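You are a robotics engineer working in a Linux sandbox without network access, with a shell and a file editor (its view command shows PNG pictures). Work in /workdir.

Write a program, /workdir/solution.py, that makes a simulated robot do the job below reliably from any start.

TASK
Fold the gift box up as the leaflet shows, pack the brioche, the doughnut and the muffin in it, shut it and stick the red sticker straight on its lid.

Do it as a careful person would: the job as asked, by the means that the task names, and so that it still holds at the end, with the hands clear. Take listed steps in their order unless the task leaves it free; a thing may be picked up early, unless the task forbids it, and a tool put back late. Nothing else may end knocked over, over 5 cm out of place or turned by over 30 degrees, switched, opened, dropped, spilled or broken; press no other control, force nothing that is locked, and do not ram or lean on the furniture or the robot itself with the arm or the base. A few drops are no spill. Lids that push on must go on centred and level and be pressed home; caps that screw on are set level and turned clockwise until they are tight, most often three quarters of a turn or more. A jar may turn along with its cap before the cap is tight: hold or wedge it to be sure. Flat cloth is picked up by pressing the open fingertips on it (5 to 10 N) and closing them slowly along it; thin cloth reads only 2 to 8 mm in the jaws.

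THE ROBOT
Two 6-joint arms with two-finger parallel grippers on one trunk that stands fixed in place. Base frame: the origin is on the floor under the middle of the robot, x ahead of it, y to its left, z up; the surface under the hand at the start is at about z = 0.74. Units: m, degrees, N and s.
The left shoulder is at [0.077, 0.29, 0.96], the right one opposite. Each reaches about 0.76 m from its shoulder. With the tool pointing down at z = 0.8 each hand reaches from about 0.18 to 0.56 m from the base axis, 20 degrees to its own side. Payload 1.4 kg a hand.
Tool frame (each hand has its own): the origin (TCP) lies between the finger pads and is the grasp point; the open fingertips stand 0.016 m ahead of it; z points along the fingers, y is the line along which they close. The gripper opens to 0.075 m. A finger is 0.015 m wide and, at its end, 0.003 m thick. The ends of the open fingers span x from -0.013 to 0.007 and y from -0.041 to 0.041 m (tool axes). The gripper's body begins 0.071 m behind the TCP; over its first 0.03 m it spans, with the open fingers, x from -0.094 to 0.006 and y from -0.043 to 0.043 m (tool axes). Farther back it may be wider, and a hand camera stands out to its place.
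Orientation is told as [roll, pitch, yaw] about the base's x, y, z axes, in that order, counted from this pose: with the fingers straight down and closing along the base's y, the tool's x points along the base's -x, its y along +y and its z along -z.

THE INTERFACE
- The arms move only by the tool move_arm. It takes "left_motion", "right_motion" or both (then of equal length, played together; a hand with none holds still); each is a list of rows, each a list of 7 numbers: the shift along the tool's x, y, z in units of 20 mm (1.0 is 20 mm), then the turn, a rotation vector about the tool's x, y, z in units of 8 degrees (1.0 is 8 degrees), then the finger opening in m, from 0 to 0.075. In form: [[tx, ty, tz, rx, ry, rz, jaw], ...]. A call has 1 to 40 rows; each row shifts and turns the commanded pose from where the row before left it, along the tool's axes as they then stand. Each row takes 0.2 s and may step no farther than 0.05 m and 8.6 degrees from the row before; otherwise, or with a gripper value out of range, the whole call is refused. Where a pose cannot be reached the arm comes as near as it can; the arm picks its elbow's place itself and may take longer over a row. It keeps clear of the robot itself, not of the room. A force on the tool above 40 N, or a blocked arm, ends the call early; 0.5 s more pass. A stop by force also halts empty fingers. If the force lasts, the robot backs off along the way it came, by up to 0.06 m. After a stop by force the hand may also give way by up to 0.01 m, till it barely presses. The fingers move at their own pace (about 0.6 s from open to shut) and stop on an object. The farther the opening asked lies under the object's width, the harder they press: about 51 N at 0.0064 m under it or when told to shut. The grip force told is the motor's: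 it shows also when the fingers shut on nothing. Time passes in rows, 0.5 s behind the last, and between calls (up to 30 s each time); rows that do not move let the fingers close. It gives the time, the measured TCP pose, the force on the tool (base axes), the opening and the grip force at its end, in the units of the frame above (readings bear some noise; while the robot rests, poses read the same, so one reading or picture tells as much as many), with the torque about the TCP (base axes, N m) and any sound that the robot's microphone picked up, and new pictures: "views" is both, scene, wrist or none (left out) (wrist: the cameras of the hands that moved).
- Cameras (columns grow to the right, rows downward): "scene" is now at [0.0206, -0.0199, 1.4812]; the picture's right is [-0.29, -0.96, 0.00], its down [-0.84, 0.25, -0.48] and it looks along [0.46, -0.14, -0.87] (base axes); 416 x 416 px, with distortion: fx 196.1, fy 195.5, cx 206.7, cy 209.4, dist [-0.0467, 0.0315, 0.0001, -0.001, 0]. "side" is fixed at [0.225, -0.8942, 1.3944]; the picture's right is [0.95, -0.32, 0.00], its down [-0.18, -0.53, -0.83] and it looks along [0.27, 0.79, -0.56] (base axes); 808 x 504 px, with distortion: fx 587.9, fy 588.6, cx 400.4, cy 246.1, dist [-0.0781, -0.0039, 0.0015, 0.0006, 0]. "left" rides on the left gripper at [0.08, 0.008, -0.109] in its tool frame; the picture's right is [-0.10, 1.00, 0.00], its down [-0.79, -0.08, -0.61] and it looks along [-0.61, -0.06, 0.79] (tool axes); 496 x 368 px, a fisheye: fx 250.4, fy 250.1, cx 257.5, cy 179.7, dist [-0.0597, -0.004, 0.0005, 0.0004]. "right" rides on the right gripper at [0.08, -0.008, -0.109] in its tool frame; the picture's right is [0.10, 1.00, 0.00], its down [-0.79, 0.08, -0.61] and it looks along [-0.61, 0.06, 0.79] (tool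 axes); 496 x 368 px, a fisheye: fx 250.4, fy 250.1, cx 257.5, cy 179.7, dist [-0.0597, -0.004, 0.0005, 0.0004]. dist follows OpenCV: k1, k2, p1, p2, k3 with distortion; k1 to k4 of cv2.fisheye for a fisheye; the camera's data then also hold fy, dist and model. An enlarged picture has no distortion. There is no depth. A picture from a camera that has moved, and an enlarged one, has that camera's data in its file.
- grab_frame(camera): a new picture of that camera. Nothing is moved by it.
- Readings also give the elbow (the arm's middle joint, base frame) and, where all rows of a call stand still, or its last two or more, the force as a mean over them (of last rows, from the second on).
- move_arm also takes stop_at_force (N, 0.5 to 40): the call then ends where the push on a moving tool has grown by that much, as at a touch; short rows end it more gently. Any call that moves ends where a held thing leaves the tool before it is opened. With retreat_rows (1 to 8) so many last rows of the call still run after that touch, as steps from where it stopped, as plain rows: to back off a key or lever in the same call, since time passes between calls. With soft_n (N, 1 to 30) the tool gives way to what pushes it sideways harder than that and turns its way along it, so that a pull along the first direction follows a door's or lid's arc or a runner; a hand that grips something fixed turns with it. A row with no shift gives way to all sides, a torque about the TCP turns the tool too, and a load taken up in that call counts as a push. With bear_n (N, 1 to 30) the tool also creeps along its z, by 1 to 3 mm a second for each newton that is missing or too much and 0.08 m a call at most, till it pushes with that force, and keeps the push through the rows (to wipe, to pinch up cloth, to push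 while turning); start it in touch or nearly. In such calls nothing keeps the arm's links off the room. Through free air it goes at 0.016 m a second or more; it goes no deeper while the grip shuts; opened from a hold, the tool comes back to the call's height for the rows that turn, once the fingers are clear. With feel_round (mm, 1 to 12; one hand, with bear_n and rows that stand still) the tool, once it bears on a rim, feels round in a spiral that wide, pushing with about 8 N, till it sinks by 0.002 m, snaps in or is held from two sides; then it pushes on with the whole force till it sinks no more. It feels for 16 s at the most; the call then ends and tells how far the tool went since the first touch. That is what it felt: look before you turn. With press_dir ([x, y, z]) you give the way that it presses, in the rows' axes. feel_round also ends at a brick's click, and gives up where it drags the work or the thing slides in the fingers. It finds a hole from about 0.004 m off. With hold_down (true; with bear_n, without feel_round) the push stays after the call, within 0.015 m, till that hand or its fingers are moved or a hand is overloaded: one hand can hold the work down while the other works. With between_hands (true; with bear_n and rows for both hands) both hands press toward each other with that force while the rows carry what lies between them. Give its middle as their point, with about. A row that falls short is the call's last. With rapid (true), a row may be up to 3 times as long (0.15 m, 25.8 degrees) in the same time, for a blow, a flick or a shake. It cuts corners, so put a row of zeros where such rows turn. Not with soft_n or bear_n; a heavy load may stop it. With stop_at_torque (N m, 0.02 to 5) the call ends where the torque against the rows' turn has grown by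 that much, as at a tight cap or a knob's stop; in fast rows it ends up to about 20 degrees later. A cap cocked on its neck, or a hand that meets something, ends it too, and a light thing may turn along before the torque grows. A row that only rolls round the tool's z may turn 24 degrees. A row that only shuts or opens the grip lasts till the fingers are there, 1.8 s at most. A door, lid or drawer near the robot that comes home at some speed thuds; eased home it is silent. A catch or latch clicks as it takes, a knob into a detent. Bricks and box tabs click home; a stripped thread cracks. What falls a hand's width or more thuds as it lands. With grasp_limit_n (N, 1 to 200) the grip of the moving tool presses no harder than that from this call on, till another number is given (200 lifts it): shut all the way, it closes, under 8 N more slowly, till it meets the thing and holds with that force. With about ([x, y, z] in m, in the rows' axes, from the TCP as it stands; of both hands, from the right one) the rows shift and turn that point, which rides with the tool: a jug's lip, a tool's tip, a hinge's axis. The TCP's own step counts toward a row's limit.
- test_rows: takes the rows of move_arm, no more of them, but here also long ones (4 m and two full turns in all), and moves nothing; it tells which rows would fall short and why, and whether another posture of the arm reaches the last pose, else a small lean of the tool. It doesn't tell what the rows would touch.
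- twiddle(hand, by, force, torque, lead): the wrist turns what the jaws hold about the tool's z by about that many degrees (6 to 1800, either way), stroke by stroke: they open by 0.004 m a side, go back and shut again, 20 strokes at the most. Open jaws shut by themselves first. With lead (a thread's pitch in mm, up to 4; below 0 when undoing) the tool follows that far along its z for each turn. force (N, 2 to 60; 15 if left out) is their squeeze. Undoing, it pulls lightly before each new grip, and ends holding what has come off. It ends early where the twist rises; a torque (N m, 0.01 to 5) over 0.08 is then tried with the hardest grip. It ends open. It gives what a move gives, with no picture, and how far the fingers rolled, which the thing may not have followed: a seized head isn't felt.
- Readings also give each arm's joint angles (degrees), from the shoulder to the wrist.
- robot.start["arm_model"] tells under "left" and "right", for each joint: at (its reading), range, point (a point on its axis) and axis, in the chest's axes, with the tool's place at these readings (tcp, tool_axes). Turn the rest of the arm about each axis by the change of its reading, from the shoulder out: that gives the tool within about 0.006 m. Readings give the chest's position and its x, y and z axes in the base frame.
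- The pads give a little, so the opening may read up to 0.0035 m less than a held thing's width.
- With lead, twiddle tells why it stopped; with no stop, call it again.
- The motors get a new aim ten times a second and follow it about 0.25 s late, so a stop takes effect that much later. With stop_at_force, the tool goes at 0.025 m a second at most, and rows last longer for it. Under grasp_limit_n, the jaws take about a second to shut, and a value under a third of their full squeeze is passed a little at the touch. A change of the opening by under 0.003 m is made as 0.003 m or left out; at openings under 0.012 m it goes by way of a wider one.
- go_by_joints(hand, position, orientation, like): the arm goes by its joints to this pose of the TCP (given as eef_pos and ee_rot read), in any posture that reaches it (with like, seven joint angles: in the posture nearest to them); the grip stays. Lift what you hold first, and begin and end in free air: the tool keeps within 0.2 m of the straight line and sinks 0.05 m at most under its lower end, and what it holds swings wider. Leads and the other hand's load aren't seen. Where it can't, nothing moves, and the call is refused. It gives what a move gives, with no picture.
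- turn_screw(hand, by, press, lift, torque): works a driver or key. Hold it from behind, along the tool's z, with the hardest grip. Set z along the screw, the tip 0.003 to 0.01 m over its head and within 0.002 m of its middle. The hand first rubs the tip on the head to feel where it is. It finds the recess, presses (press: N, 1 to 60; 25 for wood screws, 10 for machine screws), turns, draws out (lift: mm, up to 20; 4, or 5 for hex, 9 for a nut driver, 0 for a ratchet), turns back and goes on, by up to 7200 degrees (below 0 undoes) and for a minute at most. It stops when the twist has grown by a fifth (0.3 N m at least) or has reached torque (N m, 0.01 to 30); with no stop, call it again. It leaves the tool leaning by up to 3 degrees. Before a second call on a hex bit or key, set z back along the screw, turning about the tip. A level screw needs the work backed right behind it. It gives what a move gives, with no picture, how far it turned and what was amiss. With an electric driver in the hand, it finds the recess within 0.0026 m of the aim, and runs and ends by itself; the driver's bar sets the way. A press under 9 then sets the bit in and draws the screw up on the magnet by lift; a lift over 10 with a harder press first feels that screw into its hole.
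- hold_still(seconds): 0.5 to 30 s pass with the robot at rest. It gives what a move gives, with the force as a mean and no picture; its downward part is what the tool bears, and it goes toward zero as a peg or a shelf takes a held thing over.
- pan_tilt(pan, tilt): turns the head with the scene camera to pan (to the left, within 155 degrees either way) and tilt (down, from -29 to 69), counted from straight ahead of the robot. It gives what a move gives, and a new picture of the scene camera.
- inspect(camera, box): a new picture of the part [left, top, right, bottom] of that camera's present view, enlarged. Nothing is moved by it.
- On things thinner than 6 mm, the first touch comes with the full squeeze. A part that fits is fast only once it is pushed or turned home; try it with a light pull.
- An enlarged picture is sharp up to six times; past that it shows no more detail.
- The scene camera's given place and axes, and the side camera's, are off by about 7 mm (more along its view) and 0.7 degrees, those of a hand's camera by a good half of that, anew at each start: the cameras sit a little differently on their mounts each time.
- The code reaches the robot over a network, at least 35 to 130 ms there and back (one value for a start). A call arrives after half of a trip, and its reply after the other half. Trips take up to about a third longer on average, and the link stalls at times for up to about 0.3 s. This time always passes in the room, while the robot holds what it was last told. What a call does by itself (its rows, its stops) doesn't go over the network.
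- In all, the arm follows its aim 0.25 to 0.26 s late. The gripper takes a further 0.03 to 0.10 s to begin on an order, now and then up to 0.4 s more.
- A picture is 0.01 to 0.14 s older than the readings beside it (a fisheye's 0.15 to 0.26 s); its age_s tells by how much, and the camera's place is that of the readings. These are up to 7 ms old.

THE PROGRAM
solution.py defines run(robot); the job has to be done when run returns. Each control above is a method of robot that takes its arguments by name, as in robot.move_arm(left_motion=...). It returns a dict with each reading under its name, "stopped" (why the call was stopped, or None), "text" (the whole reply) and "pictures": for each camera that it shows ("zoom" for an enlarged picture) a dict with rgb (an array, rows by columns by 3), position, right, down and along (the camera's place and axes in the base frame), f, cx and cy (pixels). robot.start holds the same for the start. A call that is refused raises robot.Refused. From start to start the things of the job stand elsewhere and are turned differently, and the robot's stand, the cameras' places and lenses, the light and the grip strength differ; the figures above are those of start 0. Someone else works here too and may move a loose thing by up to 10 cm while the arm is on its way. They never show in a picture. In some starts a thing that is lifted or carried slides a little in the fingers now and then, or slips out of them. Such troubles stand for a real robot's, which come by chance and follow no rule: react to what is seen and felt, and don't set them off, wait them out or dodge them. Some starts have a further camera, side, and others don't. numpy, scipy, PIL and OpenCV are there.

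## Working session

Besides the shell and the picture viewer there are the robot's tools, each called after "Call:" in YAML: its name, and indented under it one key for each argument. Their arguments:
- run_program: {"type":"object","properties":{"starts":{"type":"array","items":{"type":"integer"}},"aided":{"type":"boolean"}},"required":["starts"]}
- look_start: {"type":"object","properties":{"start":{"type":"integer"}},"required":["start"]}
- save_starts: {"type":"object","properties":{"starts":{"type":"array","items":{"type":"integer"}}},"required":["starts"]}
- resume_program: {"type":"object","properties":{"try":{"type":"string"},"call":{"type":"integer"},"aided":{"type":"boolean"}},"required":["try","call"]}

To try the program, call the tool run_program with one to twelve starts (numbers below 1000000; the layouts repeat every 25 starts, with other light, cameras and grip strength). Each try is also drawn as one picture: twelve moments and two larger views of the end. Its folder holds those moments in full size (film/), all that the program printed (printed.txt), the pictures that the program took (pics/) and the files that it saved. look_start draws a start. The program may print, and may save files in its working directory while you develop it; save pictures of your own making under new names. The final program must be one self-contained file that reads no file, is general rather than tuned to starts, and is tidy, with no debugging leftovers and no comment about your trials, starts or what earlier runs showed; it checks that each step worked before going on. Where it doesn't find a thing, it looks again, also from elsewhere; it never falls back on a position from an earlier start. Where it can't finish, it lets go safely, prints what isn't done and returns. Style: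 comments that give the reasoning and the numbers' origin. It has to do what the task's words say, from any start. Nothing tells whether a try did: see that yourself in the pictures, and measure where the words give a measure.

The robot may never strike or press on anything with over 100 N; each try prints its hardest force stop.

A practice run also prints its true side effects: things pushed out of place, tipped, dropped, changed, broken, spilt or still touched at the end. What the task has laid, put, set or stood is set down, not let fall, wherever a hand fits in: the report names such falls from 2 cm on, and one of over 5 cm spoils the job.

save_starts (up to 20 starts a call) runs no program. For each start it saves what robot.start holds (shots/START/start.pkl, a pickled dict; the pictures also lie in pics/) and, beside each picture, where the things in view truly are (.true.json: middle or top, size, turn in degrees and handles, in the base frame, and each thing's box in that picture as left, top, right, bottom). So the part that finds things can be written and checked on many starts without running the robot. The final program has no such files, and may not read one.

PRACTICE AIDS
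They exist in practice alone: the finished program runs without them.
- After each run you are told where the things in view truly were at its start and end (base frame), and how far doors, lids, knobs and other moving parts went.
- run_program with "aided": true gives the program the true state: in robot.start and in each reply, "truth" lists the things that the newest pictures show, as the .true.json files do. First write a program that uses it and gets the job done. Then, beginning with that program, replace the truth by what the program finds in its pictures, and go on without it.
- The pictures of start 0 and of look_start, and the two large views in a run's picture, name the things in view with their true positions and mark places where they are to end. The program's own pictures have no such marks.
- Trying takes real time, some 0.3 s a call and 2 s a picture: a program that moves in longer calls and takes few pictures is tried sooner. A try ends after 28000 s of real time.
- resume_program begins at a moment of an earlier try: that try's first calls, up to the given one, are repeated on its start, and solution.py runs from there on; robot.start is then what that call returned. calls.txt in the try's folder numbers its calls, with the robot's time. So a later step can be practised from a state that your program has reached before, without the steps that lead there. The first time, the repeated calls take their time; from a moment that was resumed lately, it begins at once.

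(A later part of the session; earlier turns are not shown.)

Call:
run_program:
  starts: [4,16,9,14,23,2,12,24,19,20]
  aided: true

```text
start 4: the program ran to its end; ended at 698 s after 461 calls; force stops 0; side effects: none; picture: runs/072_start4/film.png
truly, at the start (base frame, m): gift box middle [0.366, -0.069, 0.741], turned -77.0 degrees; brioche middle [0.295, 0.195, 0.757]; gift box inside top [0.37, -0.068, 0.742], turned -77.0 degrees; doughnut middle [0.386, 0.196, 0.758]; muffin middle [0.475, 0.192, 0.758]; red sticker middle [0.267, -0.427, 0.815], turned -104.0 degrees; label feeder middle [0.314, -0.438, 0.777], turned -104.0 degrees; gift box left inner wall middle [0.321, 0.13, 0.741], turned to 0.0 degrees (shut 90.0, open 0.0); gift box left wall top middle [0.328, 0.101, 0.741], turned to 0.0 degrees (shut 90.0, open 0.0); gift box left outer wall middle [0.335, 0.072, 0.741], turned to 0.0 degrees (shut 90.0, open 0.0); gift box left front ear middle [0.26, 0.047, 0.741], turned to -0.0 degrees (shut 90.0, open 0.0); gift box left back ear middle [0.413, 0.081, 0.741], turned to 0.0 degrees (shut 90.0, open 0.0); gift box left lid wing middle [0.494, 0.092, 0.741], turned to 0.0 degrees (shut 90.0, open 0.0); gift box right inner wall middle [0.411, -0.268, 0.741], turned to 0.0 degrees (shut 90.0, open 0.0); gift box right front ear middle [0.32, -0.219, 0.741], turned to -0.0 degrees (shut 90.0, open 0.0); cocoa bun packet middle [0.355, -0.74, 0.819], turned -90.0 degrees
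truly, at the end (base frame, m): gift box middle [0.408, -0.094, 0.741], turned -119.0 degrees; brioche middle [0.295, 0.195, 0.757]; gift box inside top [0.412, -0.096, 0.742], turned -119.0 degrees; doughnut middle [0.386, 0.196, 0.758]; muffin middle [0.475, 0.192, 0.758]; red sticker middle [0.267, -0.427, 0.815], turned -104.0 degrees; label feeder middle [0.314, -0.438, 0.777], turned -104.0 degrees; gift box right lid wing middle [0.407, -0.24, 0.848], turned to 1.2 degrees (shut 90.0, open 0.0); gift box right inner wall middle [0.31, -0.273, 0.743], turned to 1.3 degrees (shut 90.0, open 0.0); gift box right wall top middle [0.324, -0.247, 0.742], turned to 1.2 degrees (shut 90.0, open 0.0); gift box right back ear middle [0.392, -0.241, 0.767], turned to 0.2 degrees (shut 90.0, open 0.0); gift box right outer wall middle [0.339, -0.22, 0.741], turned to 0.7 degrees (shut 90.0, open 0.0); gift box right front ear middle [0.292, -0.186, 0.767], turned to -0.5 degrees (shut 90.0, open 0.0); gift box tuck flap middle [0.479, -0.133, 0.922], turned to 0.3 degrees (shut 90.0, open 0.0); gift box lid middle [0.469, -0.128, 0.847], turned to 1.1 degrees (shut 90.0, open 0.0); cocoa bun packet middle [0.355, -0.74, 0.819], turned -90.0 degrees
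truly, parts that move: gift box left inner wall turns from 90 (shut) to 0 (open) degrees: 0 at the start, -0.2 to 13.5 on the way, 2.6 at the end; gift box left wall top turns from 90 (shut) to 0 (open) degrees: 0 at the start, -0.2 to 152.8 on the way, 77.3 at the end; gift box left outer wall turns from 90 (shut) to 0 (open) degrees: 0 at the start, -1.8 to 9 on the way, 0 at the end; gift box left front ear turns from 90 (shut) to 0 (open) degrees: -0 at the start, -1 to 97 on the way, 56.5 at the end; gift box left back ear turns from 90 (shut) to 0 (open) degrees: 0 at the start, -3.2 to 154 on the way, 84.4 at the end; gift box left lid wing turns from 90 (shut) to 0 (open) degrees: 0 at the start, 0 to 1.6 on the way, 1.2 at the end; gift box right inner wall turns from 90 (shut) to 0 (open) degrees: 0 at the start, 0 to 1.3 on the way, 1.3 at the end; gift box right front ear turns from 90 (shut) to 0 (open) degrees: -0 at the start, -1 to -0 on the way, -0.5 at the end

start 16: the program ran to its end; ended at 948 s after 583 calls; force stops 0; side effects: none; picture: runs/072_start16/film.png
truly, at the start (base frame, m): gift box middle [0.356, 0.003, 0.741], turned -102.0 degrees; brioche middle [0.345, 0.345, 0.757]; gift box inside top [0.36, 0.003, 0.742], turned -102.0 degrees; doughnut middle [0.436, 0.346, 0.758]; muffin middle [0.525, 0.342, 0.758]; red sticker middle [0.307, -0.347, 0.815], turned -66.0 degrees; label feeder middle [0.351, -0.328, 0.777], turned -66.0 degrees; cocoa bun packet middle [0.405, -0.59, 0.819], turned -90.0 degrees; gift box left inner wall middle [0.397, 0.203, 0.741], turned to 0.0 degrees (shut 90.0, open 0.0); gift box left wall top middle [0.391, 0.174, 0.741], turned to 0.0 degrees (shut 90.0, open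 0.0); gift box left front ear middle [0.307, 0.153, 0.741], turned to -0.0 degrees (shut 90.0, open 0.0); gift box left outer wall middle [0.385, 0.144, 0.741], turned to 0.0 degrees (shut 90.0, open 0.0); green label clip middle [0.31, -0.645, 0.777], turned -90.0 degrees; gift box right inner wall middle [0.314, -0.196, 0.741], turned to 0.0 degrees (shut 90.0, open 0.0); sugared bun packet middle [0.495, -0.59, 0.819], turned -85.0 degrees; gift box right wall top middle [0.32, -0.167, 0.741], turned to 0.0 degrees (shut 90.0, open 0.0)
truly, at the end (base frame, m): gift box middle [0.366, -0.054, 0.741], turned -89.0 degrees; brioche middle [0.359, -0.129, 0.759]; gift box inside top [0.37, -0.054, 0.742], turned -89.0 degrees; doughnut middle [0.382, -0.066, 0.76]; muffin middle [0.372, -0.011, 0.76]; red sticker middle [0.307, -0.347, 0.815], turned -66.0 degrees; label feeder middle [0.351, -0.328, 0.777], turned -66.0 degrees; cocoa bun packet middle [0.405, -0.59, 0.819], turned -90.0 degrees; green label clip middle [0.31, -0.645, 0.777], turned -90.0 degrees; sugared bun packet middle [0.495, -0.59, 0.819], turned -85.0 degrees; gift box right lid wing middle [0.364, -0.159, 0.809], turned to 95.7 degrees (shut 90.0, open 0.0); gift box right wall top middle [0.368, -0.168, 0.797], turned to 85.8 degrees (shut 90.0, open 0.0); gift box right front ear middle [0.339, -0.168, 0.767], turned to 89.5 degrees (shut 90.0, open 0.0); gift box right outer wall middle [0.368, -0.17, 0.769], turned to 89.5 degrees (shut 90.0, open 0.0); gift box right inner wall middle [0.368, -0.165, 0.77], turned to 93.4 degrees (shut 90.0, open 0.0); gift box right back ear middle [0.397, -0.167, 0.767], turned to 89.5 degrees (shut 90.0, open 0.0)
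truly, parts that move: gift box left inner wall turns from 90 (shut) to 0 (open) degrees: 0 at the start, 0 to 107.8 on the way, 84.4 at the end; gift box left wall top turns from 90 (shut) to 0 (open) degrees: 0 at the start, -0.1 to 103.6 on the way, 95.5 at the end; gift box left front ear turns from 90 (shut) to 0 (open) degrees: -0 at the start, -0.2 to 163 on the way, 89.5 at the end; gift box left outer wall turns from 90 (shut) to 0 (open) degrees: 0 at the start, 0 to 90.5 on the way, 89.6 at the end; gift box right inner wall turns from 90 (shut) to 0 (open) degrees: 0 at the start, -0.1 to 111.4 on the way, 93.4 at the end; gift box right wall top turns from 90 (shut) to 0 (open) degrees: 0 at the start, -0.1 to 87.2 on the way, 85.8 at the end; gift box right outer wall turns from 90 (shut) to 0 (open) degrees: 0 at the start, -7.1 to 91.1 on the way, 89.5 at the end; gift box right back ear turns from 90 (shut) to 0 (open) degrees: 0 at the start, -1.5 to 155.8 on the way, 89.5 at the end

start 9: the program ran to its end; ended at 1347 s after 891 calls; force stops 2, the hardest at 42 N; side effects: gift box left side is still touched; gift box does not stay where it was left; gift sticker does not stay where it was left; picture: runs/072_start9/film.png
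truly, at the start (base frame, m): gift box middle [0.466, 0.171, 0.741], turned -139.0 degrees; brioche middle [0.345, 0.345, 0.757]; gift box inside top [0.468, 0.168, 0.742], turned -139.0 degrees; doughnut middle [0.436, 0.346, 0.758]; muffin middle [0.524, 0.338, 0.76]; red sticker middle [0.467, -0.347, 0.815], turned -61.0 degrees; gift box front wall middle [0.414, 0.231, 0.741], turned to 0.0 degrees (shut 90.0, open 0.0); gift box right front ear middle [0.311, 0.141, 0.741], turned to -0.0 degrees (shut 90.0, open 0.0); gift box left front ear middle [0.518, 0.319, 0.741], turned to 1.1 degrees (shut 90.0, open 0.0); label feeder middle [0.509, -0.324, 0.777], turned -61.0 degrees; cocoa bun packet middle [0.405, -0.59, 0.819], turned -90.0 degrees; gift box right outer wall middle [0.357, 0.077, 0.741], turned to 0.0 degrees (shut 90.0, open 0.0); gift box left outer wall middle [0.575, 0.265, 0.741], turned to 0.0 degrees (shut 90.0, open 0.0); green label clip middle [0.31, -0.645, 0.777], turned -90.0 degrees; sugared bun packet middle [0.495, -0.59, 0.819], turned -85.0 degrees; gift box right wall top middle [0.334, 0.057, 0.741], turned to 0.0 degrees (shut 90.0, open 0.0)
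truly, at the end (base frame, m): gift box middle [0.285, 0.173, 0.741], turned -42.0 degrees; brioche middle [0.348, 0.117, 0.761]; gift box inside top [0.287, 0.176, 0.742], turned -42.0 degrees; doughnut middle [0.309, 0.148, 0.76]; muffin middle [0.233, 0.264, 0.791]; red sticker middle [0.29, 0.174, 0.804], turned -47.0 degrees; gift box left wall top middle [0.2, 0.248, 0.797], turned to 80.7 degrees (shut 90.0, open 0.0); gift box left back ear middle [0.219, 0.27, 0.767], turned to 89.9 degrees (shut 90.0, open 0.0); gift box left lid wing middle [0.219, 0.229, 0.801], turned to 172.0 degrees (shut 90.0, open 0.0); cocoa bun packet middle [0.405, -0.59, 0.819], turned -90.0 degrees; gift box left outer wall middle [0.198, 0.25, 0.769], turned to 90.5 degrees (shut 90.0, open 0.0); gift box left inner wall middle [0.212, 0.237, 0.774], turned to 69.6 degrees (shut 90.0, open 0.0); gift box left front ear middle [0.18, 0.226, 0.768], turned to 90.5 degrees (shut 90.0, open 0.0); gift box back wall middle [0.319, 0.211, 0.769], turned to 91.4 degrees (shut 90.0, open 0.0); green label clip middle [0.31, -0.645, 0.777], turned -90.0 degrees; gift box lid middle [0.285, 0.173, 0.803], turned to 81.4 degrees (shut 90.0, open 0.0)
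truly, parts that move: gift box front wall turns from 90 (shut) to 0 (open) degrees: 0 at the start, 0 to 138.2 on the way, 89 at the end; gift box right front ear turns from 90 (shut) to 0 (open) degrees: -0 at the start, -1.4 to 166.6 on the way, 89.4 at the end; gift box left front ear turns from 90 (shut) to 0 (open) degrees: 1.1 at the start, -3.7 to 149.3 on the way, 90.5 at the end; gift box right outer wall turns from 90 (shut) to 0 (open) degrees: 0 at the start, -3 to 91 on the way, 89.5 at the end; gift box left outer wall turns from 90 (shut) to 0 (open) degrees: 0 at the start, -0.6 to 90.7 on the way, 90.5 at the end; gift box right wall top turns from 90 (shut) to 0 (open) degrees: 0 at the start, 0 to 102 on the way, 88.7 at the end; gift box right inner wall turns from 90 (shut) to 0 (open) degrees: -0 at the start, -0 to 107.7 on the way, 90.6 at the end; gift box right back ear turns from 90 (shut) to 0 (open) degrees: 0 at the start, -1.9 to 164.5 on the way, 89.5 at the end

start 14: the program ran to its end; ended at 670 s after 421 calls; force stops 0; side effects: kiosk cocoa broken; kiosk cocoa was pushed out of place; picture: runs/072_start14/film.png
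truly, at the start (base frame, m): gift box middle [0.403, 0.035, 0.741], turned -70.0 degrees; brioche middle [0.345, 0.345, 0.757]; gift box inside top [0.406, 0.036, 0.742], turned -70.0 degrees; doughnut middle [0.436, 0.346, 0.758]; muffin middle [0.525, 0.342, 0.758]; red sticker middle [0.524, -0.257, 0.815], turned -73.0 degrees; gift box left inner wall middle [0.333, 0.227, 0.741], turned to 0.0 degrees (shut 90.0, open 0.0); gift box left wall top middle [0.343, 0.199, 0.741], turned to 0.0 degrees (shut 90.0, open 0.0); cocoa bun packet middle [0.405, -0.59, 0.819], turned -90.0 degrees; gift box left outer wall middle [0.353, 0.17, 0.741], turned to 0.0 degrees (shut 90.0, open 0.0); gift box left back ear middle [0.43, 0.19, 0.741], turned to 0.0 degrees (shut 90.0, open 0.0); gift box left front ear middle [0.282, 0.136, 0.741], turned to -0.0 degrees (shut 90.0, open 0.0); green label clip middle [0.31, -0.645, 0.777], turned -90.0 degrees; sugared bun packet middle [0.495, -0.59, 0.819], turned -85.0 degrees; gift box left lid wing middle [0.509, 0.21, 0.741], turned to 0.0 degrees (shut 90.0, open 0.0); gift box right front ear middle [0.376, -0.12, 0.741], turned to -0.0 degrees (shut 90.0, open 0.0)
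truly, at the end (base frame, m): gift box middle [0.362, -0.164, 0.741], turned -80.0 degrees; brioche middle [0.345, 0.345, 0.757]; gift box inside top [0.366, -0.163, 0.742], turned -80.0 degrees; doughnut middle [0.436, 0.346, 0.758]; muffin middle [0.525, 0.342, 0.758]; red sticker middle [0.524, -0.257, 0.815], turned -73.0 degrees; gift box right lid wing middle [0.438, -0.281, 0.849], turned to 0.7 degrees (shut 90.0, open 0.0); gift box right front ear middle [0.35, -0.276, 0.768], turned to 102.7 degrees (shut 90.0, open 0.0); gift box right inner wall middle [0.397, -0.365, 0.741], turned to 0.1 degrees (shut 90.0, open 0.0); gift box right wall top middle [0.392, -0.336, 0.741], turned to 0.6 degrees (shut 90.0, open 0.0); gift box right outer wall middle [0.387, -0.306, 0.741], turned to -0.0 degrees (shut 90.0, open 0.0); gift box right back ear middle [0.412, -0.272, 0.768], turned to 86.5 degrees (shut 90.0, open 0.0); green label clip middle [0.31, -0.645, 0.777], turned -90.0 degrees; cocoa bun packet middle [0.41, -0.642, 0.813], turned -89.0 degrees; gift box tuck flap middle [0.419, -0.154, 0.924], turned to 0.4 degrees (shut 90.0, open 0.0); sugared bun packet middle [0.495, -0.59, 0.819], turned -85.0 degrees
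truly, parts that move: gift box left inner wall turns from 90 (shut) to 0 (open) degrees: 0 at the start, -0.1 to 108.8 on the way, 93.7 at the end; gift box left wall top turns from 90 (shut) to 0 (open) degrees: 0 at the start, -0.1 to 87.6 on the way, 85.5 at the end; gift box left outer wall turns from 90 (shut) to 0 (open) degrees: 0 at the start, -7.1 to 90.5 on the way, 89.5 at the end; gift box left back ear turns from 90 (shut) to 0 (open) degrees: 0 at the start, -2.1 to 159.4 on the way, 89.4 at the end; gift box left front ear turns from 90 (shut) to 0 (open) degrees: -0 at the start, -1.8 to 163.7 on the way, 89.4 at the end; gift box left lid wing turns from 90 (shut) to 0 (open) degrees: 0 at the start, 0 to 2.6 on the way, 1.2 at the end; gift box right front ear turns from 90 (shut) to 0 (open) degrees: -0 at the start, -1.4 to 172 on the way, 102.7 at the end; gift box right inner wall turns from 90 (shut) to 0 (open) degrees: 0 at the start, -1.6 to 0.3 on the way, 0.1 at the end

start 23: the program ran to its end; ended at 447 s after 305 calls; force stops 0; side effects: gift doughnut is still touched; picture: runs/072_start23/film.png
truly, at the start (base frame, m): gift box middle [0.417, 0.08, 0.741], turned 55.0 degrees; brioche middle [0.293, 0.292, 0.759]; gift box inside top [0.414, 0.082, 0.742], turned 55.0 degrees; doughnut middle [0.383, 0.293, 0.761]; muffin middle [0.475, 0.292, 0.758]; red sticker middle [0.348, -0.281, 0.815], turned -97.0 degrees; gift box right lid wing middle [0.36, 0.277, 0.741], turned to -0.4 degrees (shut 90.0, open 0.0); gift box lid middle [0.288, 0.171, 0.741], turned to 0.1 degrees (shut 90.0, open 0.0); label feeder middle [0.396, -0.286, 0.777], turned -97.0 degrees; gift box tuck flap middle [0.226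, 0.215, 0.742], turned to -0.0 degrees (shut 90.0, open 0.0); gift box back wall middle [0.352, 0.126, 0.741], turned to 0.2 degrees (shut 90.0, open 0.0); gift box right back ear middle [0.432, 0.236, 0.741], turned to -0.0 degrees (shut 90.0, open 0.0); gift box right outer wall middle [0.5, 0.197, 0.741], turned to -0.0 degrees (shut 90.0, open 0.0); gift box right wall top middle [0.518, 0.222, 0.741], turned to -0.0 degrees (shut 90.0, open 0.0); gift box left lid wing middle [0.213, 0.067, 0.741], turned to -0.0 degrees (shut 90.0, open 0.0); cocoa bun packet middle [0.355, -0.64, 0.819], turned -90.0 degrees
truly, at the end (base frame, m): gift box middle [0.287, -0.231, 0.833], turned -141.0 degrees; brioche middle [0.37, -0.432, 0.945]; gift box inside top [0.289, -0.234, 0.835], turned -141.0 degrees; doughnut middle [0.288, -0.419, 0.954]; muffin middle [0.67, 0.365, 0.758]; red sticker middle [0.348, -0.281, 0.815], turned -97.0 degrees; gift box right lid wing middle [0.303, -0.414, 0.925], turned to 3.2 degrees (shut 90.0, open 0.0); gift box right back ear middle [0.242, -0.363, 0.905], turned to 0.2 degrees (shut 90.0, open 0.0); gift box lid middle [0.395, -0.339, 0.876], turned to -0.3 degrees (shut 90.0, open 0.0); gift box tuck flap middle [0.447, -0.39, 0.896], turned to 1.0 degrees (shut 90.0, open 0.0); gift box right outer wall middle [0.182, -0.315, 0.887], turned to 0.6 degrees (shut 90.0, open 0.0); gift box right wall top middle [0.161, -0.332, 0.899], turned to 0.3 degrees (shut 90.0, open 0.0); gift box right inner wall middle [0.139, -0.349, 0.91], turned to 0.4 degrees (shut 90.0, open 0.0); gift box back wall middle [0.341, -0.286, 0.855], turned to -0.0 degrees (shut 90.0, open 0.0); gift box right front ear middle [0.148, -0.258, 0.889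], turned to 0.0 degrees (shut 90.0, open 0.0); label feeder middle [0.396, -0.286, 0.777], turned -97.0 degrees
truly, parts that move: gift box right lid wing turns from 90 (shut) to 0 (open) degrees: -0.4 at the start, -4.4 to 3.2 on the way, 3.2 at the end; gift box lid turns from 90 (shut) to 0 (open) degrees: 0.1 at the start, -0.3 to 1.6 on the way, -0.3 at the end; gift box tuck flap turns from 90 (shut) to 0 (open) degrees: -0 at the start, -0 to 2.4 on the way, 1 at the end; gift box back wall turns from 90 (shut) to 0 (open) degrees: 0.2 at the start, -0 to 1.2 on the way, -0 at the end; gift box right back ear turns from 90 (shut) to 0 (open) degrees: -0 at the start, -0 to 0.2 on the way, 0.2 at the end; gift box right outer wall turns from 90 (shut) to 0 (open) degrees: -0 at the start, -0.4 to 4 on the way, 0.6 at the end; gift box right wall top turns from 90 (shut) to 0 (open) degrees: -0 at the start, -0 to 3.8 on the way, 0.3 at the end; gift box left lid wing turns from 90 (shut) to 0 (open) degrees: -0 at the start, -0 to 0.1 on the way, 0.1 at the end

start 2: the program ran to its end; ended at 1280 s after 799 calls; force stops 1, the hardest at 40 N; side effects: none; picture: runs/072_start2/film.png
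truly, at the start (base frame, m): gift box middle [0.283, -0.051, 0.741], turned -112.0 degrees; brioche middle [0.245, 0.245, 0.757]; gift box inside top [0.286, -0.053, 0.742], turned -112.0 degrees; doughnut middle [0.336, 0.246, 0.758]; muffin middle [0.425, 0.242, 0.758]; red sticker middle [0.235, -0.383, 0.815], turned -119.0 degrees; label feeder middle [0.277, -0.406, 0.777], turned -119.0 degrees; cocoa bun packet middle [0.305, -0.69, 0.819], turned -90.0 degrees; sugared bun packet middle [0.395, -0.69, 0.819], turned -85.0 degrees; gift box left front ear middle [0.262, 0.104, 0.741], turned to -0.0 degrees (shut 90.0, open 0.0); gift box left inner wall middle [0.36, 0.138, 0.741], turned to 0.0 degrees (shut 90.0, open 0.0); gift box left wall top middle [0.349, 0.11, 0.741], turned to 0.0 degrees (shut 90.0, open 0.0); gift box left outer wall middle [0.337, 0.082, 0.741], turned to 0.0 degrees (shut 90.0, open 0.0); golden bun packet middle [0.485, -0.69, 0.819], turned -87.0 degrees; gift box left back ear middle [0.407, 0.045, 0.741], turned to 0.0 degrees (shut 90.0, open 0.0); gift box front wall middle [0.209, -0.021, 0.741], turned to 0.0 degrees (shut 90.0, open 0.0)
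truly, at the end (base frame, m): gift box middle [0.454, 0.05, 0.741], turned -47.0 degrees; brioche middle [0.468, 0.048, 0.759]; gift box inside top [0.457, 0.053, 0.742], turned -47.0 degrees; doughnut middle [0.491, -0.011, 0.76]; muffin middle [0.421, 0.091, 0.76]; red sticker middle [0.457, 0.048, 0.796], turned -54.0 degrees; label feeder middle [0.277, -0.406, 0.777], turned -119.0 degrees; cocoa bun packet middle [0.305, -0.69, 0.819], turned -90.0 degrees; gift box left wall top middle [0.377, 0.134, 0.797], turned to 87.4 degrees (shut 90.0, open 0.0); sugared bun packet middle [0.395, -0.69, 0.819], turned -85.0 degrees; gift box left back ear middle [0.399, 0.153, 0.767], turned to 89.5 degrees (shut 90.0, open 0.0); gift box left outer wall middle [0.376, 0.136, 0.769], turned to 89.5 degrees (shut 90.0, open 0.0); gift box left inner wall middle [0.379, 0.132, 0.77], turned to 92.2 degrees (shut 90.0, open 0.0); gift box left lid wing middle [0.383, 0.128, 0.774], turned to 95.2 degrees (shut 90.0, open 0.0); gift box left front ear middle [0.356, 0.114, 0.768], turned to 89.5 degrees (shut 90.0, open 0.0); golden bun packet middle [0.485, -0.69, 0.819], turned -87.0 degrees
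truly, parts that move: gift box left front ear turns from 90 (shut) to 0 (open) degrees: -0 at the start, -0 to 152.8 on the way, 89.5 at the end; gift box left inner wall turns from 90 (shut) to 0 (open) degrees: 0 at the start, -0.1 to 110.5 on the way, 92.2 at the end; gift box left wall top turns from 90 (shut) to 0 (open) degrees: 0 at the start, 0 to 87.8 on the way, 87.4 at the end; gift box left outer wall turns from 90 (shut) to 0 (open) degrees: 0 at the start, 0 to 91.8 on the way, 89.5 at the end; gift box left back ear turns from 90 (shut) to 0 (open) degrees: 0 at the start, 0 to 152.8 on the way, 89.5 at the end; gift box front wall turns from 90 (shut) to 0 (open) degrees: 0 at the start, 0 to 125.1 on the way, 89.4 at the end; gift box right lid wing turns from 90 (shut) to 0 (open) degrees: 0 at the start, 0 to 172 on the way, 95.3 at the end; gift box right inner wall turns from 90 (shut) to 0 (open) degrees: 0 at the start, 0 to 107.9 on the way, 85.8 at the end

start 12: the program ran to its end; ended at 700 s after 426 calls; force stops 0; side effects: none; picture: runs/072_start12/film.png
truly, at the start (base frame, m): gift box middle [0.288, -0.14, 0.741], turned -78.0 degrees; brioche middle [0.245, 0.145, 0.757]; gift box inside top [0.292, -0.139, 0.742], turned -78.0 degrees; doughnut middle [0.336, 0.146, 0.758]; muffin middle [0.425, 0.142, 0.758]; red sticker middle [0.374, -0.492, 0.815], turned -103.0 degrees; gift box left inner wall middle [0.244, 0.06, 0.741], turned to 0.0 degrees (shut 90.0, open 0.0); gift box left wall top middle [0.251, 0.031, 0.741], turned to 0.0 degrees (shut 90.0, open 0.0); gift box left outer wall middle [0.257, 0.001, 0.741], turned to 0.0 degrees (shut 90.0, open 0.0); gift box left back ear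 middle [0.335, 0.01, 0.741], turned to 0.0 degrees (shut 90.0, open 0.0); gift box left front ear middle [0.182, -0.023, 0.741], turned to -0.0 degrees (shut 90.0, open 0.0); gift box left lid wing middle [0.417, 0.02, 0.741], turned to 0.0 degrees (shut 90.0, open 0.0); gift box right outer wall middle [0.319, -0.28, 0.741], turned to 0.0 degrees (shut 90.0, open 0.0); gift box right wall top middle [0.325, -0.31, 0.741], turned to 0.0 degrees (shut 90.0, open 0.0); gift box right back ear middle [0.394, -0.256, 0.741], turned to 0.0 degrees (shut 90.0, open 0.0); gift box right front ear middle [0.241, -0.289, 0.741], turned to -0.0 degrees (shut 90.0, open 0.0)
truly, at the end (base frame, m): gift box middle [0.308, 0.092, 0.772], turned -103.0 degrees; brioche middle [0.641, 0.143, 0.757]; gift box inside top [0.311, 0.091, 0.771], turned -103.0 degrees; doughnut middle [0.604, 0.206, 0.758]; muffin middle [0.67, 0.217, 0.758]; red sticker middle [0.374, -0.492, 0.815], turned -103.0 degrees; gift box left front ear middle [0.307, 0.232, 0.827], turned to -1.3 degrees (shut 90.0, open 0.0); gift box left inner wall middle [0.352, 0.291, 0.773], turned to 0.0 degrees (shut 90.0, open 0.0); label feeder middle [0.421, -0.502, 0.777], turned -103.0 degrees; gift box left wall top middle [0.346, 0.262, 0.773], turned to 0.0 degrees (shut 90.0, open 0.0); gift box left outer wall middle [0.339, 0.233, 0.772], turned to 0.5 degrees (shut 90.0, open 0.0); gift box left back ear middle [0.404, 0.21, 0.742], turned to 0.3 degrees (shut 90.0, open 0.0); scrap tray middle [0.42, 0.67, 0.755], turned -90.0 degrees; gift box front wall middle [0.278, 0.099, 0.829], turned to 77.5 degrees (shut 90.0, open 0.0); gift box right inner wall middle [0.264, -0.107, 0.773], turned to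 -0.0 degrees (shut 90.0, open 0.0); gift box left lid wing middle [0.482, 0.185, 0.742], turned to 0.7 degrees (shut 90.0, open 0.0)
truly, parts that move: gift box left inner wall turns from 90 (shut) to 0 (open) degrees: 0 at the start, 0 to 0 on the way, 0 at the end; gift box left wall top turns from 90 (shut) to 0 (open) degrees: 0 at the start, 0 to 0 on the way, 0 at the end; gift box left outer wall turns from 90 (shut) to 0 (open) degrees: 0 at the start, 0 to 1.9 on the way, 0.5 at the end; gift box left back ear turns from 90 (shut) to 0 (open) degrees: 0 at the start, 0 to 1.5 on the way, 0.3 at the end; gift box left front ear turns from 90 (shut) to 0 (open) degrees: -0 at the start, -1.9 to -0 on the way, -1.3 at the end; gift box left lid wing turns from 90 (shut) to 0 (open) degrees: 0 at the start, 0 to 0.8 on the way, 0.7 at the end; gift box right outer wall turns from 90 (shut) to 0 (open) degrees: 0 at the start, -4.3 to 0.9 on the way, 0.4 at the end; gift box right wall top turns from 90 (shut) to 0 (open) degrees: 0 at the start, -0.1 to 0 on the way, 0 at the end

start 24: the program ran to its end; ended at 818 s after 576 calls; force stops 0; side effects: none; picture: runs/072_start24/film.png
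truly, at the start (base frame, m): gift box middle [0.465, -0.012, 0.741], turned -96.0 degrees; brioche middle [0.445, 0.195, 0.757]; gift box inside top [0.469, -0.013, 0.742], turned -96.0 degrees; doughnut middle [0.536, 0.196, 0.758]; muffin middle [0.625, 0.192, 0.758]; red sticker middle [0.569, -0.365, 0.815], turned -104.0 degrees; gift box left front ear middle [0.4, 0.131, 0.741], turned to -0.0 degrees (shut 90.0, open 0.0); gift box front wall middle [0.386, -0.005, 0.741], turned to 0.0 degrees (shut 90.0, open 0.0); gift box left outer wall middle [0.479, 0.131, 0.741], turned to 0.0 degrees (shut 90.0, open 0.0); gift box left wall top middle [0.482, 0.161, 0.741], turned to 0.0 degrees (shut 90.0, open 0.0); gift box left inner wall middle [0.485, 0.191, 0.741], turned to 0.0 degrees (shut 90.0, open 0.0); gift box left back ear middle [0.556, 0.116, 0.741], turned to 0.0 degrees (shut 90.0, open 0.0); gift box right inner wall middle [0.445, -0.216, 0.741], turned to 0.0 degrees (shut 90.0, open 0.0); gift box back wall middle [0.545, -0.02, 0.741], turned to -0.0 degrees (shut 90.0, open 0.0); gift box right front ear middle [0.374, -0.14, 0.741], turned to -0.0 degrees (shut 90.0, open 0.0); gift box right wall top middle [0.448, -0.186, 0.741], turned to 0.0 degrees (shut 90.0, open 0.0)
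truly, at the end (base frame, m): gift box middle [0.454, 0.078, 0.741], turned -82.0 degrees; brioche middle [0.436, 0.171, 0.756]; gift box inside top [0.458, 0.079, 0.742], turned -82.0 degrees; doughnut middle [0.473, 0.161, 0.761]; muffin middle [0.461, 0.009, 0.76]; red sticker middle [0.569, -0.365, 0.815], turned -104.0 degrees; gift box left lid wing middle [0.493, 0.213, 0.849], turned to -0.9 degrees (shut 90.0, open 0.0); gift box left wall top middle [0.438, 0.192, 0.799], turned to 46.0 degrees (shut 90.0, open 0.0); gift box left front ear middle [0.408, 0.185, 0.768], turned to 92.5 degrees (shut 90.0, open 0.0); gift box left outer wall middle [0.438, 0.193, 0.769], turned to 89.2 degrees (shut 90.0, open 0.0); gift box left inner wall middle [0.44, 0.178, 0.776], turned to 108.5 degrees (shut 90.0, open 0.0); gift box left back ear middle [0.469, 0.195, 0.769], turned to 89.4 degrees (shut 90.0, open 0.0); label feeder middle [0.615, -0.377, 0.777], turned -104.0 degrees; gift box tuck flap middle [0.513, 0.087, 0.924], turned to 0.9 degrees (shut 90.0, open 0.0); gift box lid middle [0.511, 0.086, 0.848], turned to 0.9 degrees (shut 90.0, open 0.0); gift box front wall middle [0.402, 0.071, 0.769], turned to 88.0 degrees (shut 90.0, open 0.0)
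truly, parts that move: gift box left front ear turns from 90 (shut) to 0 (open) degrees: -0 at the start, -1.3 to 162 on the way, 92.5 at the end; gift box front wall turns from 90 (shut) to 0 (open) degrees: 0 at the start, 0 to 135.9 on the way, 88 at the end; gift box left outer wall turns from 90 (shut) to 0 (open) degrees: 0 at the start, -10.1 to 90.5 on the way, 89.2 at the end; gift box left wall top turns from 90 (shut) to 0 (open) degrees: 0 at the start, -20.8 to 63.5 on the way, 46 at the end; gift box left inner wall turns from 90 (shut) to 0 (open) degrees: 0 at the start, -51.4 to 131.6 on the way, 108.5 at the end; gift box left back ear turns from 90 (shut) to 0 (open) degrees: 0 at the start, 0 to 156.1 on the way, 89.4 at the end; gift box right inner wall turns from 90 (shut) to 0 (open) degrees: 0 at the start, 0 to 107.9 on the way, 92.3 at the end; gift box back wall turns from 90 (shut) to 0 (open) degrees: -0 at the start, -0 to 142.9 on the way, 86.8 at the end

start 19: the program ran to its end; ended at 545 s after 331 calls; force stops 0; side effects: none; picture: runs/072_start19/film.png
truly, at the start (base frame, m): gift box middle [0.394, -0.132, 0.741], turned -24.0 degrees; brioche middle [0.295, 0.195, 0.757]; gift box inside top [0.395, -0.128, 0.742], turned -24.0 degrees; doughnut middle [0.386, 0.196, 0.758]; muffin middle [0.475, 0.192, 0.758]; red sticker middle [0.302, -0.383, 0.815], turned -71.0 degrees; gift box left lid wing middle [0.34, 0.066, 0.741], turned to 0.0 degrees (shut 90.0, open 0.0); gift box left back ear middle [0.3, -0.006, 0.741], turned to 0.0 degrees (shut 90.0, open 0.0); gift box left front ear middle [0.238, -0.149, 0.741], turned to -0.0 degrees (shut 90.0, open 0.0); gift box front wall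 middle [0.362, -0.205, 0.741], turned to 0.0 degrees (shut 90.0, open 0.0); gift box left outer wall middle [0.262, -0.074, 0.741], turned to -0.0 degrees (shut 90.0, open 0.0); gift box left wall top middle [0.234, -0.062, 0.741], turned to -0.0 degrees (shut 90.0, open 0.0); gift box tuck flap middle [0.488, 0.083, 0.741], turned to -0.0 degrees (shut 90.0, open 0.0); gift box lid middle [0.457, 0.014, 0.741], turned to -0.0 degrees (shut 90.0, open 0.0); gift box left inner wall middle [0.207, -0.05, 0.741], turned to -0.0 degrees (shut 90.0, open 0.0); label feeder middle [0.348, -0.367, 0.777], turned -71.0 degrees
truly, at the end (base frame, m): gift box middle [0.405, -0.124, 0.762], turned -67.0 degrees; brioche middle [0.295, 0.195, 0.757]; gift box inside top [0.408, -0.122, 0.761], turned -67.0 degrees; doughnut middle [0.386, 0.196, 0.758]; muffin middle [0.66, 0.259, 0.758]; red sticker middle [0.302, -0.383, 0.815], turned -71.0 degrees; label feeder middle [0.348, -0.367, 0.777], turned -71.0 degrees; gift box right front ear middle [0.42, -0.266, 0.809], turned to -1.0 degrees (shut 90.0, open 0.0); gift box right inner wall middle [0.486, -0.311, 0.762], turned to 0.1 degrees (shut 90.0, open 0.0); gift box right wall top middle [0.474, -0.284, 0.762], turned to 0.0 degrees (shut 90.0, open 0.0); gift box right outer wall middle [0.462, -0.256, 0.762], turned to 0.3 degrees (shut 90.0, open 0.0); gift box front wall middle [0.366, -0.141, 0.81], turned to 78.0 degrees (shut 90.0, open 0.0); cocoa bun packet middle [0.355, -0.74, 0.819], turned -90.0 degrees; gift box right back ear middle [0.527, -0.22, 0.742], turned to 0.0 degrees (shut 90.0, open 0.0); sugared bun packet middle [0.445, -0.74, 0.819], turned -85.0 degrees; gift box left inner wall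 middle [0.324, 0.063, 0.762], turned to -0.1 degrees (shut 90.0, open 0.0)
truly, parts that move: gift box left lid wing turns from 90 (shut) to 0 (open) degrees: 0 at the start, 0 to 0.9 on the way, 0.9 at the end; gift box left back ear turns from 90 (shut) to 0 (open) degrees: 0 at the start, -2.2 to 1.1 on the way, 1.1 at the end; gift box left front ear turns from 90 (shut) to 0 (open) degrees: -0 at the start, -1.3 to 1.1 on the way, -0.8 at the end; gift box front wall turns from 90 (shut) to 0 (open) degrees: 0 at the start, -1.3 to 138.5 on the way, 78 at the end; gift box left outer wall turns from 90 (shut) to 0 (open) degrees: -0 at the start, -4.6 to 1.9 on the way, 0.3 at the end; gift box left wall top turns from 90 (shut) to 0 (open) degrees: -0 at the start, -0.5 to 0.1 on the way, 0 at the end; gift box tuck flap turns from 90 (shut) to 0 (open) degrees: -0 at the start, -0 to 0.3 on the way, 0.1 at the end; gift box lid turns from 90 (shut) to 0 (open) degrees: -0 at the start, -2.2 to 9.3 on the way, -1.7 at the end

start 20: the program ran to its end; ended at 803 s after 532 calls; force stops 3, the hardest at 40 N; side effects: none; picture: runs/072_start20/film.png
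truly, at the start (base frame, m): gift box middle [0.346, -0.069, 0.741], turned -39.0 degrees; brioche middle [0.295, 0.195, 0.757]; gift box inside top [0.349, -0.066, 0.742], turned -39.0 degrees; doughnut middle [0.386, 0.196, 0.758]; muffin middle [0.475, 0.192, 0.758]; red sticker middle [0.269, -0.365, 0.815], turned -73.0 degrees; gift box front wall middle [0.296, -0.131, 0.741], turned to 0.0 degrees (shut 90.0, open 0.0); gift box left front ear middle [0.191, -0.044, 0.741], turned to -0.0 degrees (shut 90.0, open 0.0); gift box left back ear middle [0.29, 0.077, 0.741], turned to 0.0 degrees (shut 90.0, open 0.0); gift box left outer wall middle [0.235, 0.021, 0.741], turned to -0.0 degrees (shut 90.0, open 0.0); gift box left wall top middle [0.211, 0.04, 0.741], turned to -0.0 degrees (shut 90.0, open 0.0); gift box left inner wall middle [0.188, 0.059, 0.741], turned to -0.0 degrees (shut 90.0, open 0.0); gift box left lid wing middle [0.348, 0.136, 0.741], turned to 0.0 degrees (shut 90.0, open 0.0); gift box back wall middle [0.397, -0.007, 0.741], turned to -0.0 degrees (shut 90.0, open 0.0); gift box right front ear middle [0.403, -0.216, 0.741], turned to -0.0 degrees (shut 90.0, open 0.0); gift box right outer wall middle [0.458, -0.16, 0.741], turned to 0.0 degrees (shut 90.0, open 0.0)
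truly, at the end (base frame, m): gift box middle [0.376, 0.135, 0.741], turned -81.0 degrees; brioche middle [0.383, 0.058, 0.759]; gift box inside top [0.38, 0.135, 0.742], turned -81.0 degrees; doughnut middle [0.518, 0.261, 0.758]; muffin middle [0.372, 0.113, 0.76]; red sticker middle [0.269, -0.365, 0.815], turned -73.0 degrees; label feeder middle [0.314, -0.351, 0.777], turned -73.0 degrees; gift box left lid wing middle [0.408, 0.27, 0.849], turned to 0.6 degrees (shut 90.0, open 0.0); gift box left wall top middle [0.358, 0.247, 0.797], turned to 91.5 degrees (shut 90.0, open 0.0); gift box left front ear middle [0.329, 0.242, 0.768], turned to 89.5 degrees (shut 90.0, open 0.0); gift box left outer wall middle [0.358, 0.249, 0.769], turned to 89.5 degrees (shut 90.0, open 0.0); gift box left inner wall middle [0.359, 0.245, 0.769], turned to 88.8 degrees (shut 90.0, open 0.0); gift box left back ear middle [0.388, 0.252, 0.768], turned to 89.5 degrees (shut 90.0, open 0.0); gift box tuck flap middle [0.428, 0.143, 0.924], turned to 0.6 degrees (shut 90.0, open 0.0); gift box lid middle [0.428, 0.143, 0.848], turned to 0.6 degrees (shut 90.0, open 0.0); gift box front wall middle [0.325, 0.126, 0.769], turned to 89.3 degrees (shut 90.0, open 0.0)
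truly, parts that move: gift box front wall turns from 90 (shut) to 0 (open) degrees: 0 at the start, 0 to 134.1 on the way, 89.3 at the end; gift box left front ear turns from 90 (shut) to 0 (open) degrees: -0 at the start, -1.9 to 164.9 on the way, 89.5 at the end; gift box left back ear turns from 90 (shut) to 0 (open) degrees: 0 at the start, -3.7 to 164.9 on the way, 89.5 at the end; gift box left outer wall turns from 90 (shut) to 0 (open) degrees: -0 at the start, -4.6 to 90.5 on the way, 89.5 at the end; gift box left wall top turns from 90 (shut) to 0 (open) degrees: -0 at the start, -0.1 to 103.6 on the way, 91.5 at the end; gift box left inner wall turns from 90 (shut) to 0 (open) degrees: -0 at the start, -0 to 107.7 on the way, 88.8 at the end; gift box left lid wing turns from 90 (shut) to 0 (open) degrees: 0 at the start, 0 to 1.9 on the way, 0.6 at the end; gift box back wall turns from 90 (shut) to 0 (open) degrees: -0 at the start, -0 to 143.3 on the way, 89.4 at the end
```

```bash
cd /workdir && cat dev/lg.sh dev/s.sh && for s in 4 16 9 14 23; do echo "--- $s"; dev/lg.sh 072 $s | cut -c1-210; done
```

```text
#!/bin/bash
# lg.sh run start [n]: step starts + n lines before each trouble
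f=/workdir/runs/$1_start$2/log.txt; n=${3:-3}
echo "--- $2: $(grep STEP $f | awk '{printf "%s@%s ", $7, $3}') $(grep -c HEAL $f) heals $(grep -E '^Done' $f)"
grep -B$n -A1 -E '^(Trying|CRASH|Not done)' $f | grep -v -E 'STEP|^--' | sed -E 's/ (fe|be|inner|outer|top)[LR]=(8[4-9]|9[0-5])\b//g; s/ (front|back)=(89|90|91)\b//g; s/:[0-9]+//g; s/ < work//; s/Trying to/T/' | cut -c1-${4:-190}
#!/bin/bash
# s.sh run start from to [width]: compact log lines between call numbers
awk -v a=$3 -v b=$4 '{ if (match($0,/#[0-9]+/)) n=substr($0,RSTART+1,RLENGTH-1)+0; if (n>=a && n<=b) print }' /workdir/runs/$1_start$2/log.txt | sed -E 's/ (fe|be|inner|outer|top)[LR]=(8[4-9]|9[0-5])\b//g; s/ (front|back)=(89|90|91)\b//g; s/^#([0-9]+) [0-9]+s/\1/; s/.*heard: /   /; s/ t0//; s/ +/ /g' | cut -c1-${5:-150}
--- 4
--- 4: 0@0s 1@22s 2@227s 3@351s 3@572s 3@623s 3@698s  1 heals 
#348 553s rocked -25 err[-6 8 0] w=8.4 F[-2 13 10] box[-1 -8 1] 0 t0 back=80 topL=77
#353 559s rest err[-8 -6 -4] w=26.4 F[2 -1 0] box[-2 -8 1] 1 t0 back=80 feL=57 topL=77
#354 563s HEAL [  8.3  19.8 -17.6] [-3.  -2.   1.7]  
T build the side walls: the left side does not click home.
   at build_side < build_sides back=80 feL=57 topL=77
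#388 600s tilted err[2 -1 -1] w=1.2 F[0 0 4] box[-4 -3 17] 0 t6 front=88 back=78 feL=56 topL=77 topR=4
#390 603s under err[-6 -1 -8] w=0.0 F[0 1 0] box[-2 0 1] 0 t0 front=88 back=78 feL=56 topL=77
#392 606s up err[-2 5 -10] w=48.0 F[-1 1 0] box[-2 0 1] 0 t0 front=88 back=78 feL=56 innerL=5 outerL=5 topL=118
T build the side walls: the left hand did not get under the flap.
   at roll_side < build_side < build_sides front=88 back=78 feL=56 innerL=5 outerL=5 topL=118
#444 675s tilted err[2 0 -1] w=1.2 F[0 0 5] box[-4 -3 18] 0 t6 front=87 back=80 feL=56 topL=77 topR=4
#446 678s under err[1 2 -4] w=0.0 F[0 1 0] box[-4 0 1] 0 t0 front=88 back=80 feL=56 topL=77
#448 682s up err[1 6 -4] w=48.2 F[0 1 0] box[-4 0 1] 0 t0 front=88 back=80 feL=56 innerL=4 outerL=4 topL=111
T build the side walls: the left hand did not get under the flap.
   at roll_side < build_side < build_sides front=88 back=80 feL=56 innerL=4 outerL=4 topL=111
--- 16
--- 16: 0@0s 1@21s 2@165s 3@285s 4@566s 5@666s 6@748s 6@842s 6@894s 6@947s  0 heals 
#504 820s 65 108 err[2 -1 2] w=36.3 F[-3 2 2] box[8 -1 1] 2 t0 lid=67 tuck=120 topL=96 wingL=95 wingR=96
#505 821s 70 106 err[3 -2 1] w=36.3 F[-3 0 2] box[8 -1 1] 3 t0 lid=70 tuck=118 topL=96 wingL=95 wingR=96
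#508 831s 90 err[6 -4 0] w=59.7 F[0 -1 4] box[7 -2 1] 3 t0 lid=87 tuck=60 topL=96 wingL=95 wingR=96
T shut the lid: the lid does not stay shut.
   at shut lid=53 tuck=60 topL=96 wingL=95 wingR=96
#538 872s 70 106 err[-3 -4 -1] w=35.5 F[-7 -2 3] box[14 -3 1] 6 t0 lid=80 tuck=87 topL=96 wingL=95 wingR=96
#541 882s 90 err[14 -3 -1] w=60.1 F[-1 -1 5] box[13 -3 1] 6 t0 lid=87 tuck=59 topL=96 wingL=95 wingR=96
#546   survey share 0.83 sd [0.5 0.4 2.8] moved [11 -4 0] off[-10 7] -0.0 lid=30(54)
T shut the lid: the lid does not stay shut.
   at shut lid=54 tuck=59 topL=96 wingL=95 wingR=96
#573 926s 70 106 err[-1 -2 4] w=36.3 F[-7 2 5] box[6 -1 1] 0 t0 lid=74 tuck=92 topL=96 wingL=95 wingR=96
#576 936s 90 err[16 1 -4] w=59.7 F[0 -1 4] box[7 0 1] -1 t0 lid=87 tuck=61 topL=96 wingL=95 wingR=96
#581   survey share 0.83 sd [0.5 0.4 3. ] moved [5 3 0] off[-11 8] -0.6 lid=32(54)
T shut the lid: the lid does not stay shut.
   at shut lid=54 tuck=61 topL=96 wingL=95 wingR=96
--- 9
--- 9: 0@0s 1@22s 1@256s 2@328s 3@449s 4@780s 4@835s 4@875s 5@958s 6@1034s 6@1130s 7@1182s  2 heals Done.
#155 228s rolled err[12 3 -13] w=18.6 F[3 3 18] box[-3 -1 1] 0 t0 
#167 243s shut err[-1 -3 -3] w=69.4 F[-1 3 23] box[-1 0 1] 0 t0 
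#168   !! ['stopped in row 8 (right hand): the force on the tool passed its limit at 40 N (the readings are from after the stop); the commanded pose is now the measured one']
T raise the front wall: an arm stopped: stopped in row 8 (right hand): the force on the tool passed its limit at 40 N (the readings are from after the stop); the commanded pose is now the me
   at send < move < move < lift_front < raise_front front=7
#528   brioche score 0.92 off[2 18]
#533 808s taken brioche -45 0 err[-2 0 0] w=32.9 F[-2 0 1] box[0 1 1] 1 t0 | brioch inhand[-1 -17 -3] onbox[-38 305 18] tNone 
#537   look left share 0.75 d [-11 -20 0] [0 0 1] sd [1.  0.4 1. ] 
T pack the pastries: the left camera does not find the box in its place.
   at look < pack < pack_pastries front=87 topL=52
#561   brioche score 0.93 off[3 16]
#566 850s taken brioche -45 0 err[0 1 2] w=32.5 F[-1 -1 -1] box[-2 6 1] 2 t0 | brioch inhand[-3 -16 -5] onbox[-31 293 18] tNone 
#570   look left share 0.75 d [-6 -26 0] [0 0 -1] sd [1.2 0.5 1.1] 
T pack the pastries: the left camera does not find the box in its place.
   at look < pack < pack_pastries front=87 topL=52
#741 1106s 65 108 err[0 -2 3] w=36.0 F[-4 0 5] box[4 -1 1] 1 t0 front=88 lid=60 tuck=114 topL=50 wingL=91 wingR=95
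#742 1107s 70 106 err[1 -2 4] w=36.0 F[-6 1 5] box[4 -1 1] 1 t0 front=88 lid=64 tuck=114 topL=50 wingL=91 wingR=95
#745 1118s 90 err[12 1 0] w=61.4 F[0 -1 7] box[4 0 1] 1 t0 lid=87 tuck=51 topL=50 wingL=91 wingR=95
T shut the lid: the lid does not stay shut.
   at shut lid=49 tuck=62 topL=54 wingL=123 wingR=95
--- 14
--- 14: 0@0s 1@20s 2@129s 3@232s 3@519s 3@608s 3@670s  2 heals 
#308   !! ['the right forearm leant on something, up to 23 N']
#309   !! ['the right forearm leant on something, up to 23 N']
#310   !! ['the right forearm leant on something, up to 32 N', 'hardest press of base, trunk or arm so far: 32 N', 'stopped in row 2 (right hand): the arm was blocked (forearm on something o
T build the side walls: an arm stopped: stopped in row 2 (right hand): the arm was blocked (forearm on something outside); the commanded pose is now the measured one.
   at send < move < move < lift_flap < roll_side < build_side < build_sides back=88
#365   survey share 0.79 sd [0.6 0.5 2.9] moved [0 0 1] off[-5 8] 0.0(88) feR=-5(103)
#365 587s station [ 359.  -153.1] 9 cost 3.8 free 3.8  
#368   !! ['the right forearm leant on something, up to 134 N', 'hardest press of base, trunk or arm so far: 32 N', 'stopped in row 9 (right hand): the arm was blocked; the commanded pose is
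T build the side walls: an arm stopped: stopped in row 9 (right hand): the arm was blocked; the commanded pose is now the measured one.
   at send < move < move < travel < approach < lift_flap < roll_side < build_side < build_sides front=88 back=88 feR=103
#408   !! ['the right forearm leant on something, up to 38 N', 'hardest press of base, trunk or arm so far: 35 N']
#408 652s HEAL [ 22.9 -12.3  34.9] [-3.9  2.   6.9]  
#409   !! ['the right forearm leant on something, up to 29 N', 'hardest press of base, trunk or arm so far: 35 N', 'stopped in row 2 (right hand): the arm was blocked (forearm on something o
T build the side walls: an arm stopped: stopped in row 2 (right hand): the arm was blocked (forearm on something outside); the commanded pose is now the measured one.
   at send < move < move < travel < approach < lift_flap < roll_side < build_side < build_sides front=88 back=88 feR=103
--- 23
--- 23: 0@0s 1@21s 2@384s 2@428s 2@428s 2@428s  0 heals 
#283 408s slid err[-4 2 2] w=0.0 F[4 -1 8] box[-10 0 1] -5 t0 front=69
#285 409s station [338.2  51.6] -5 cost 3.6 free 3.6  
#288   look left share 0.00 d [0 0 0] [0 0 0] sd [4.1 4.1 4.5] 
T raise the back wall: the left camera does not find the box in its place.
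   at look < approach < pin_back < bend_back < raise_back front=69 wingR=3
#298   survey share 0.17 sd [ 1.1  1.4 10.9] moved [-117 -194 0] off[-62 83] 1.2 base=-73(-28) back=72(-28) front=17(69)
#298   survey share 0.17 sd [2.  1.2 6.5] moved [-44 -169 0] off[11 109] -21.3 base=-15(-28) back=-4(-28) front=66(69)
#298   survey share 0.14 sd [1.8 0.9 6.2] moved [-26 -171 0] off[29 107] -23.7 base=-30(-28) back=-14(-28) front=65(69)
T raise the back wall: the head camera does not find the box.
   at survey < raise_back front=69 wingR=3
#303   survey share 0.31 sd [1.1 1.2 9. ] moved [-109 -213 0] off[-54 65] 10.2 base=-68(-27) back=88(-27) front=88(69)
#303   survey share 0.18 sd [2.  1.2 6.6] moved [-44 -169 0] off[11 109] -21.3 base=-15(-27) back=-4(-27) front=66(69)
#303   survey share 0.13 sd [2.2 1.2 6.8] moved [-29 -169 0] off[26 109] -23.6 base=0(-27) back=-12(-27) front=78(69)
T raise the back wall: the head camera does not find the box.
   at survey < raise_back front=69 wingR=3
```

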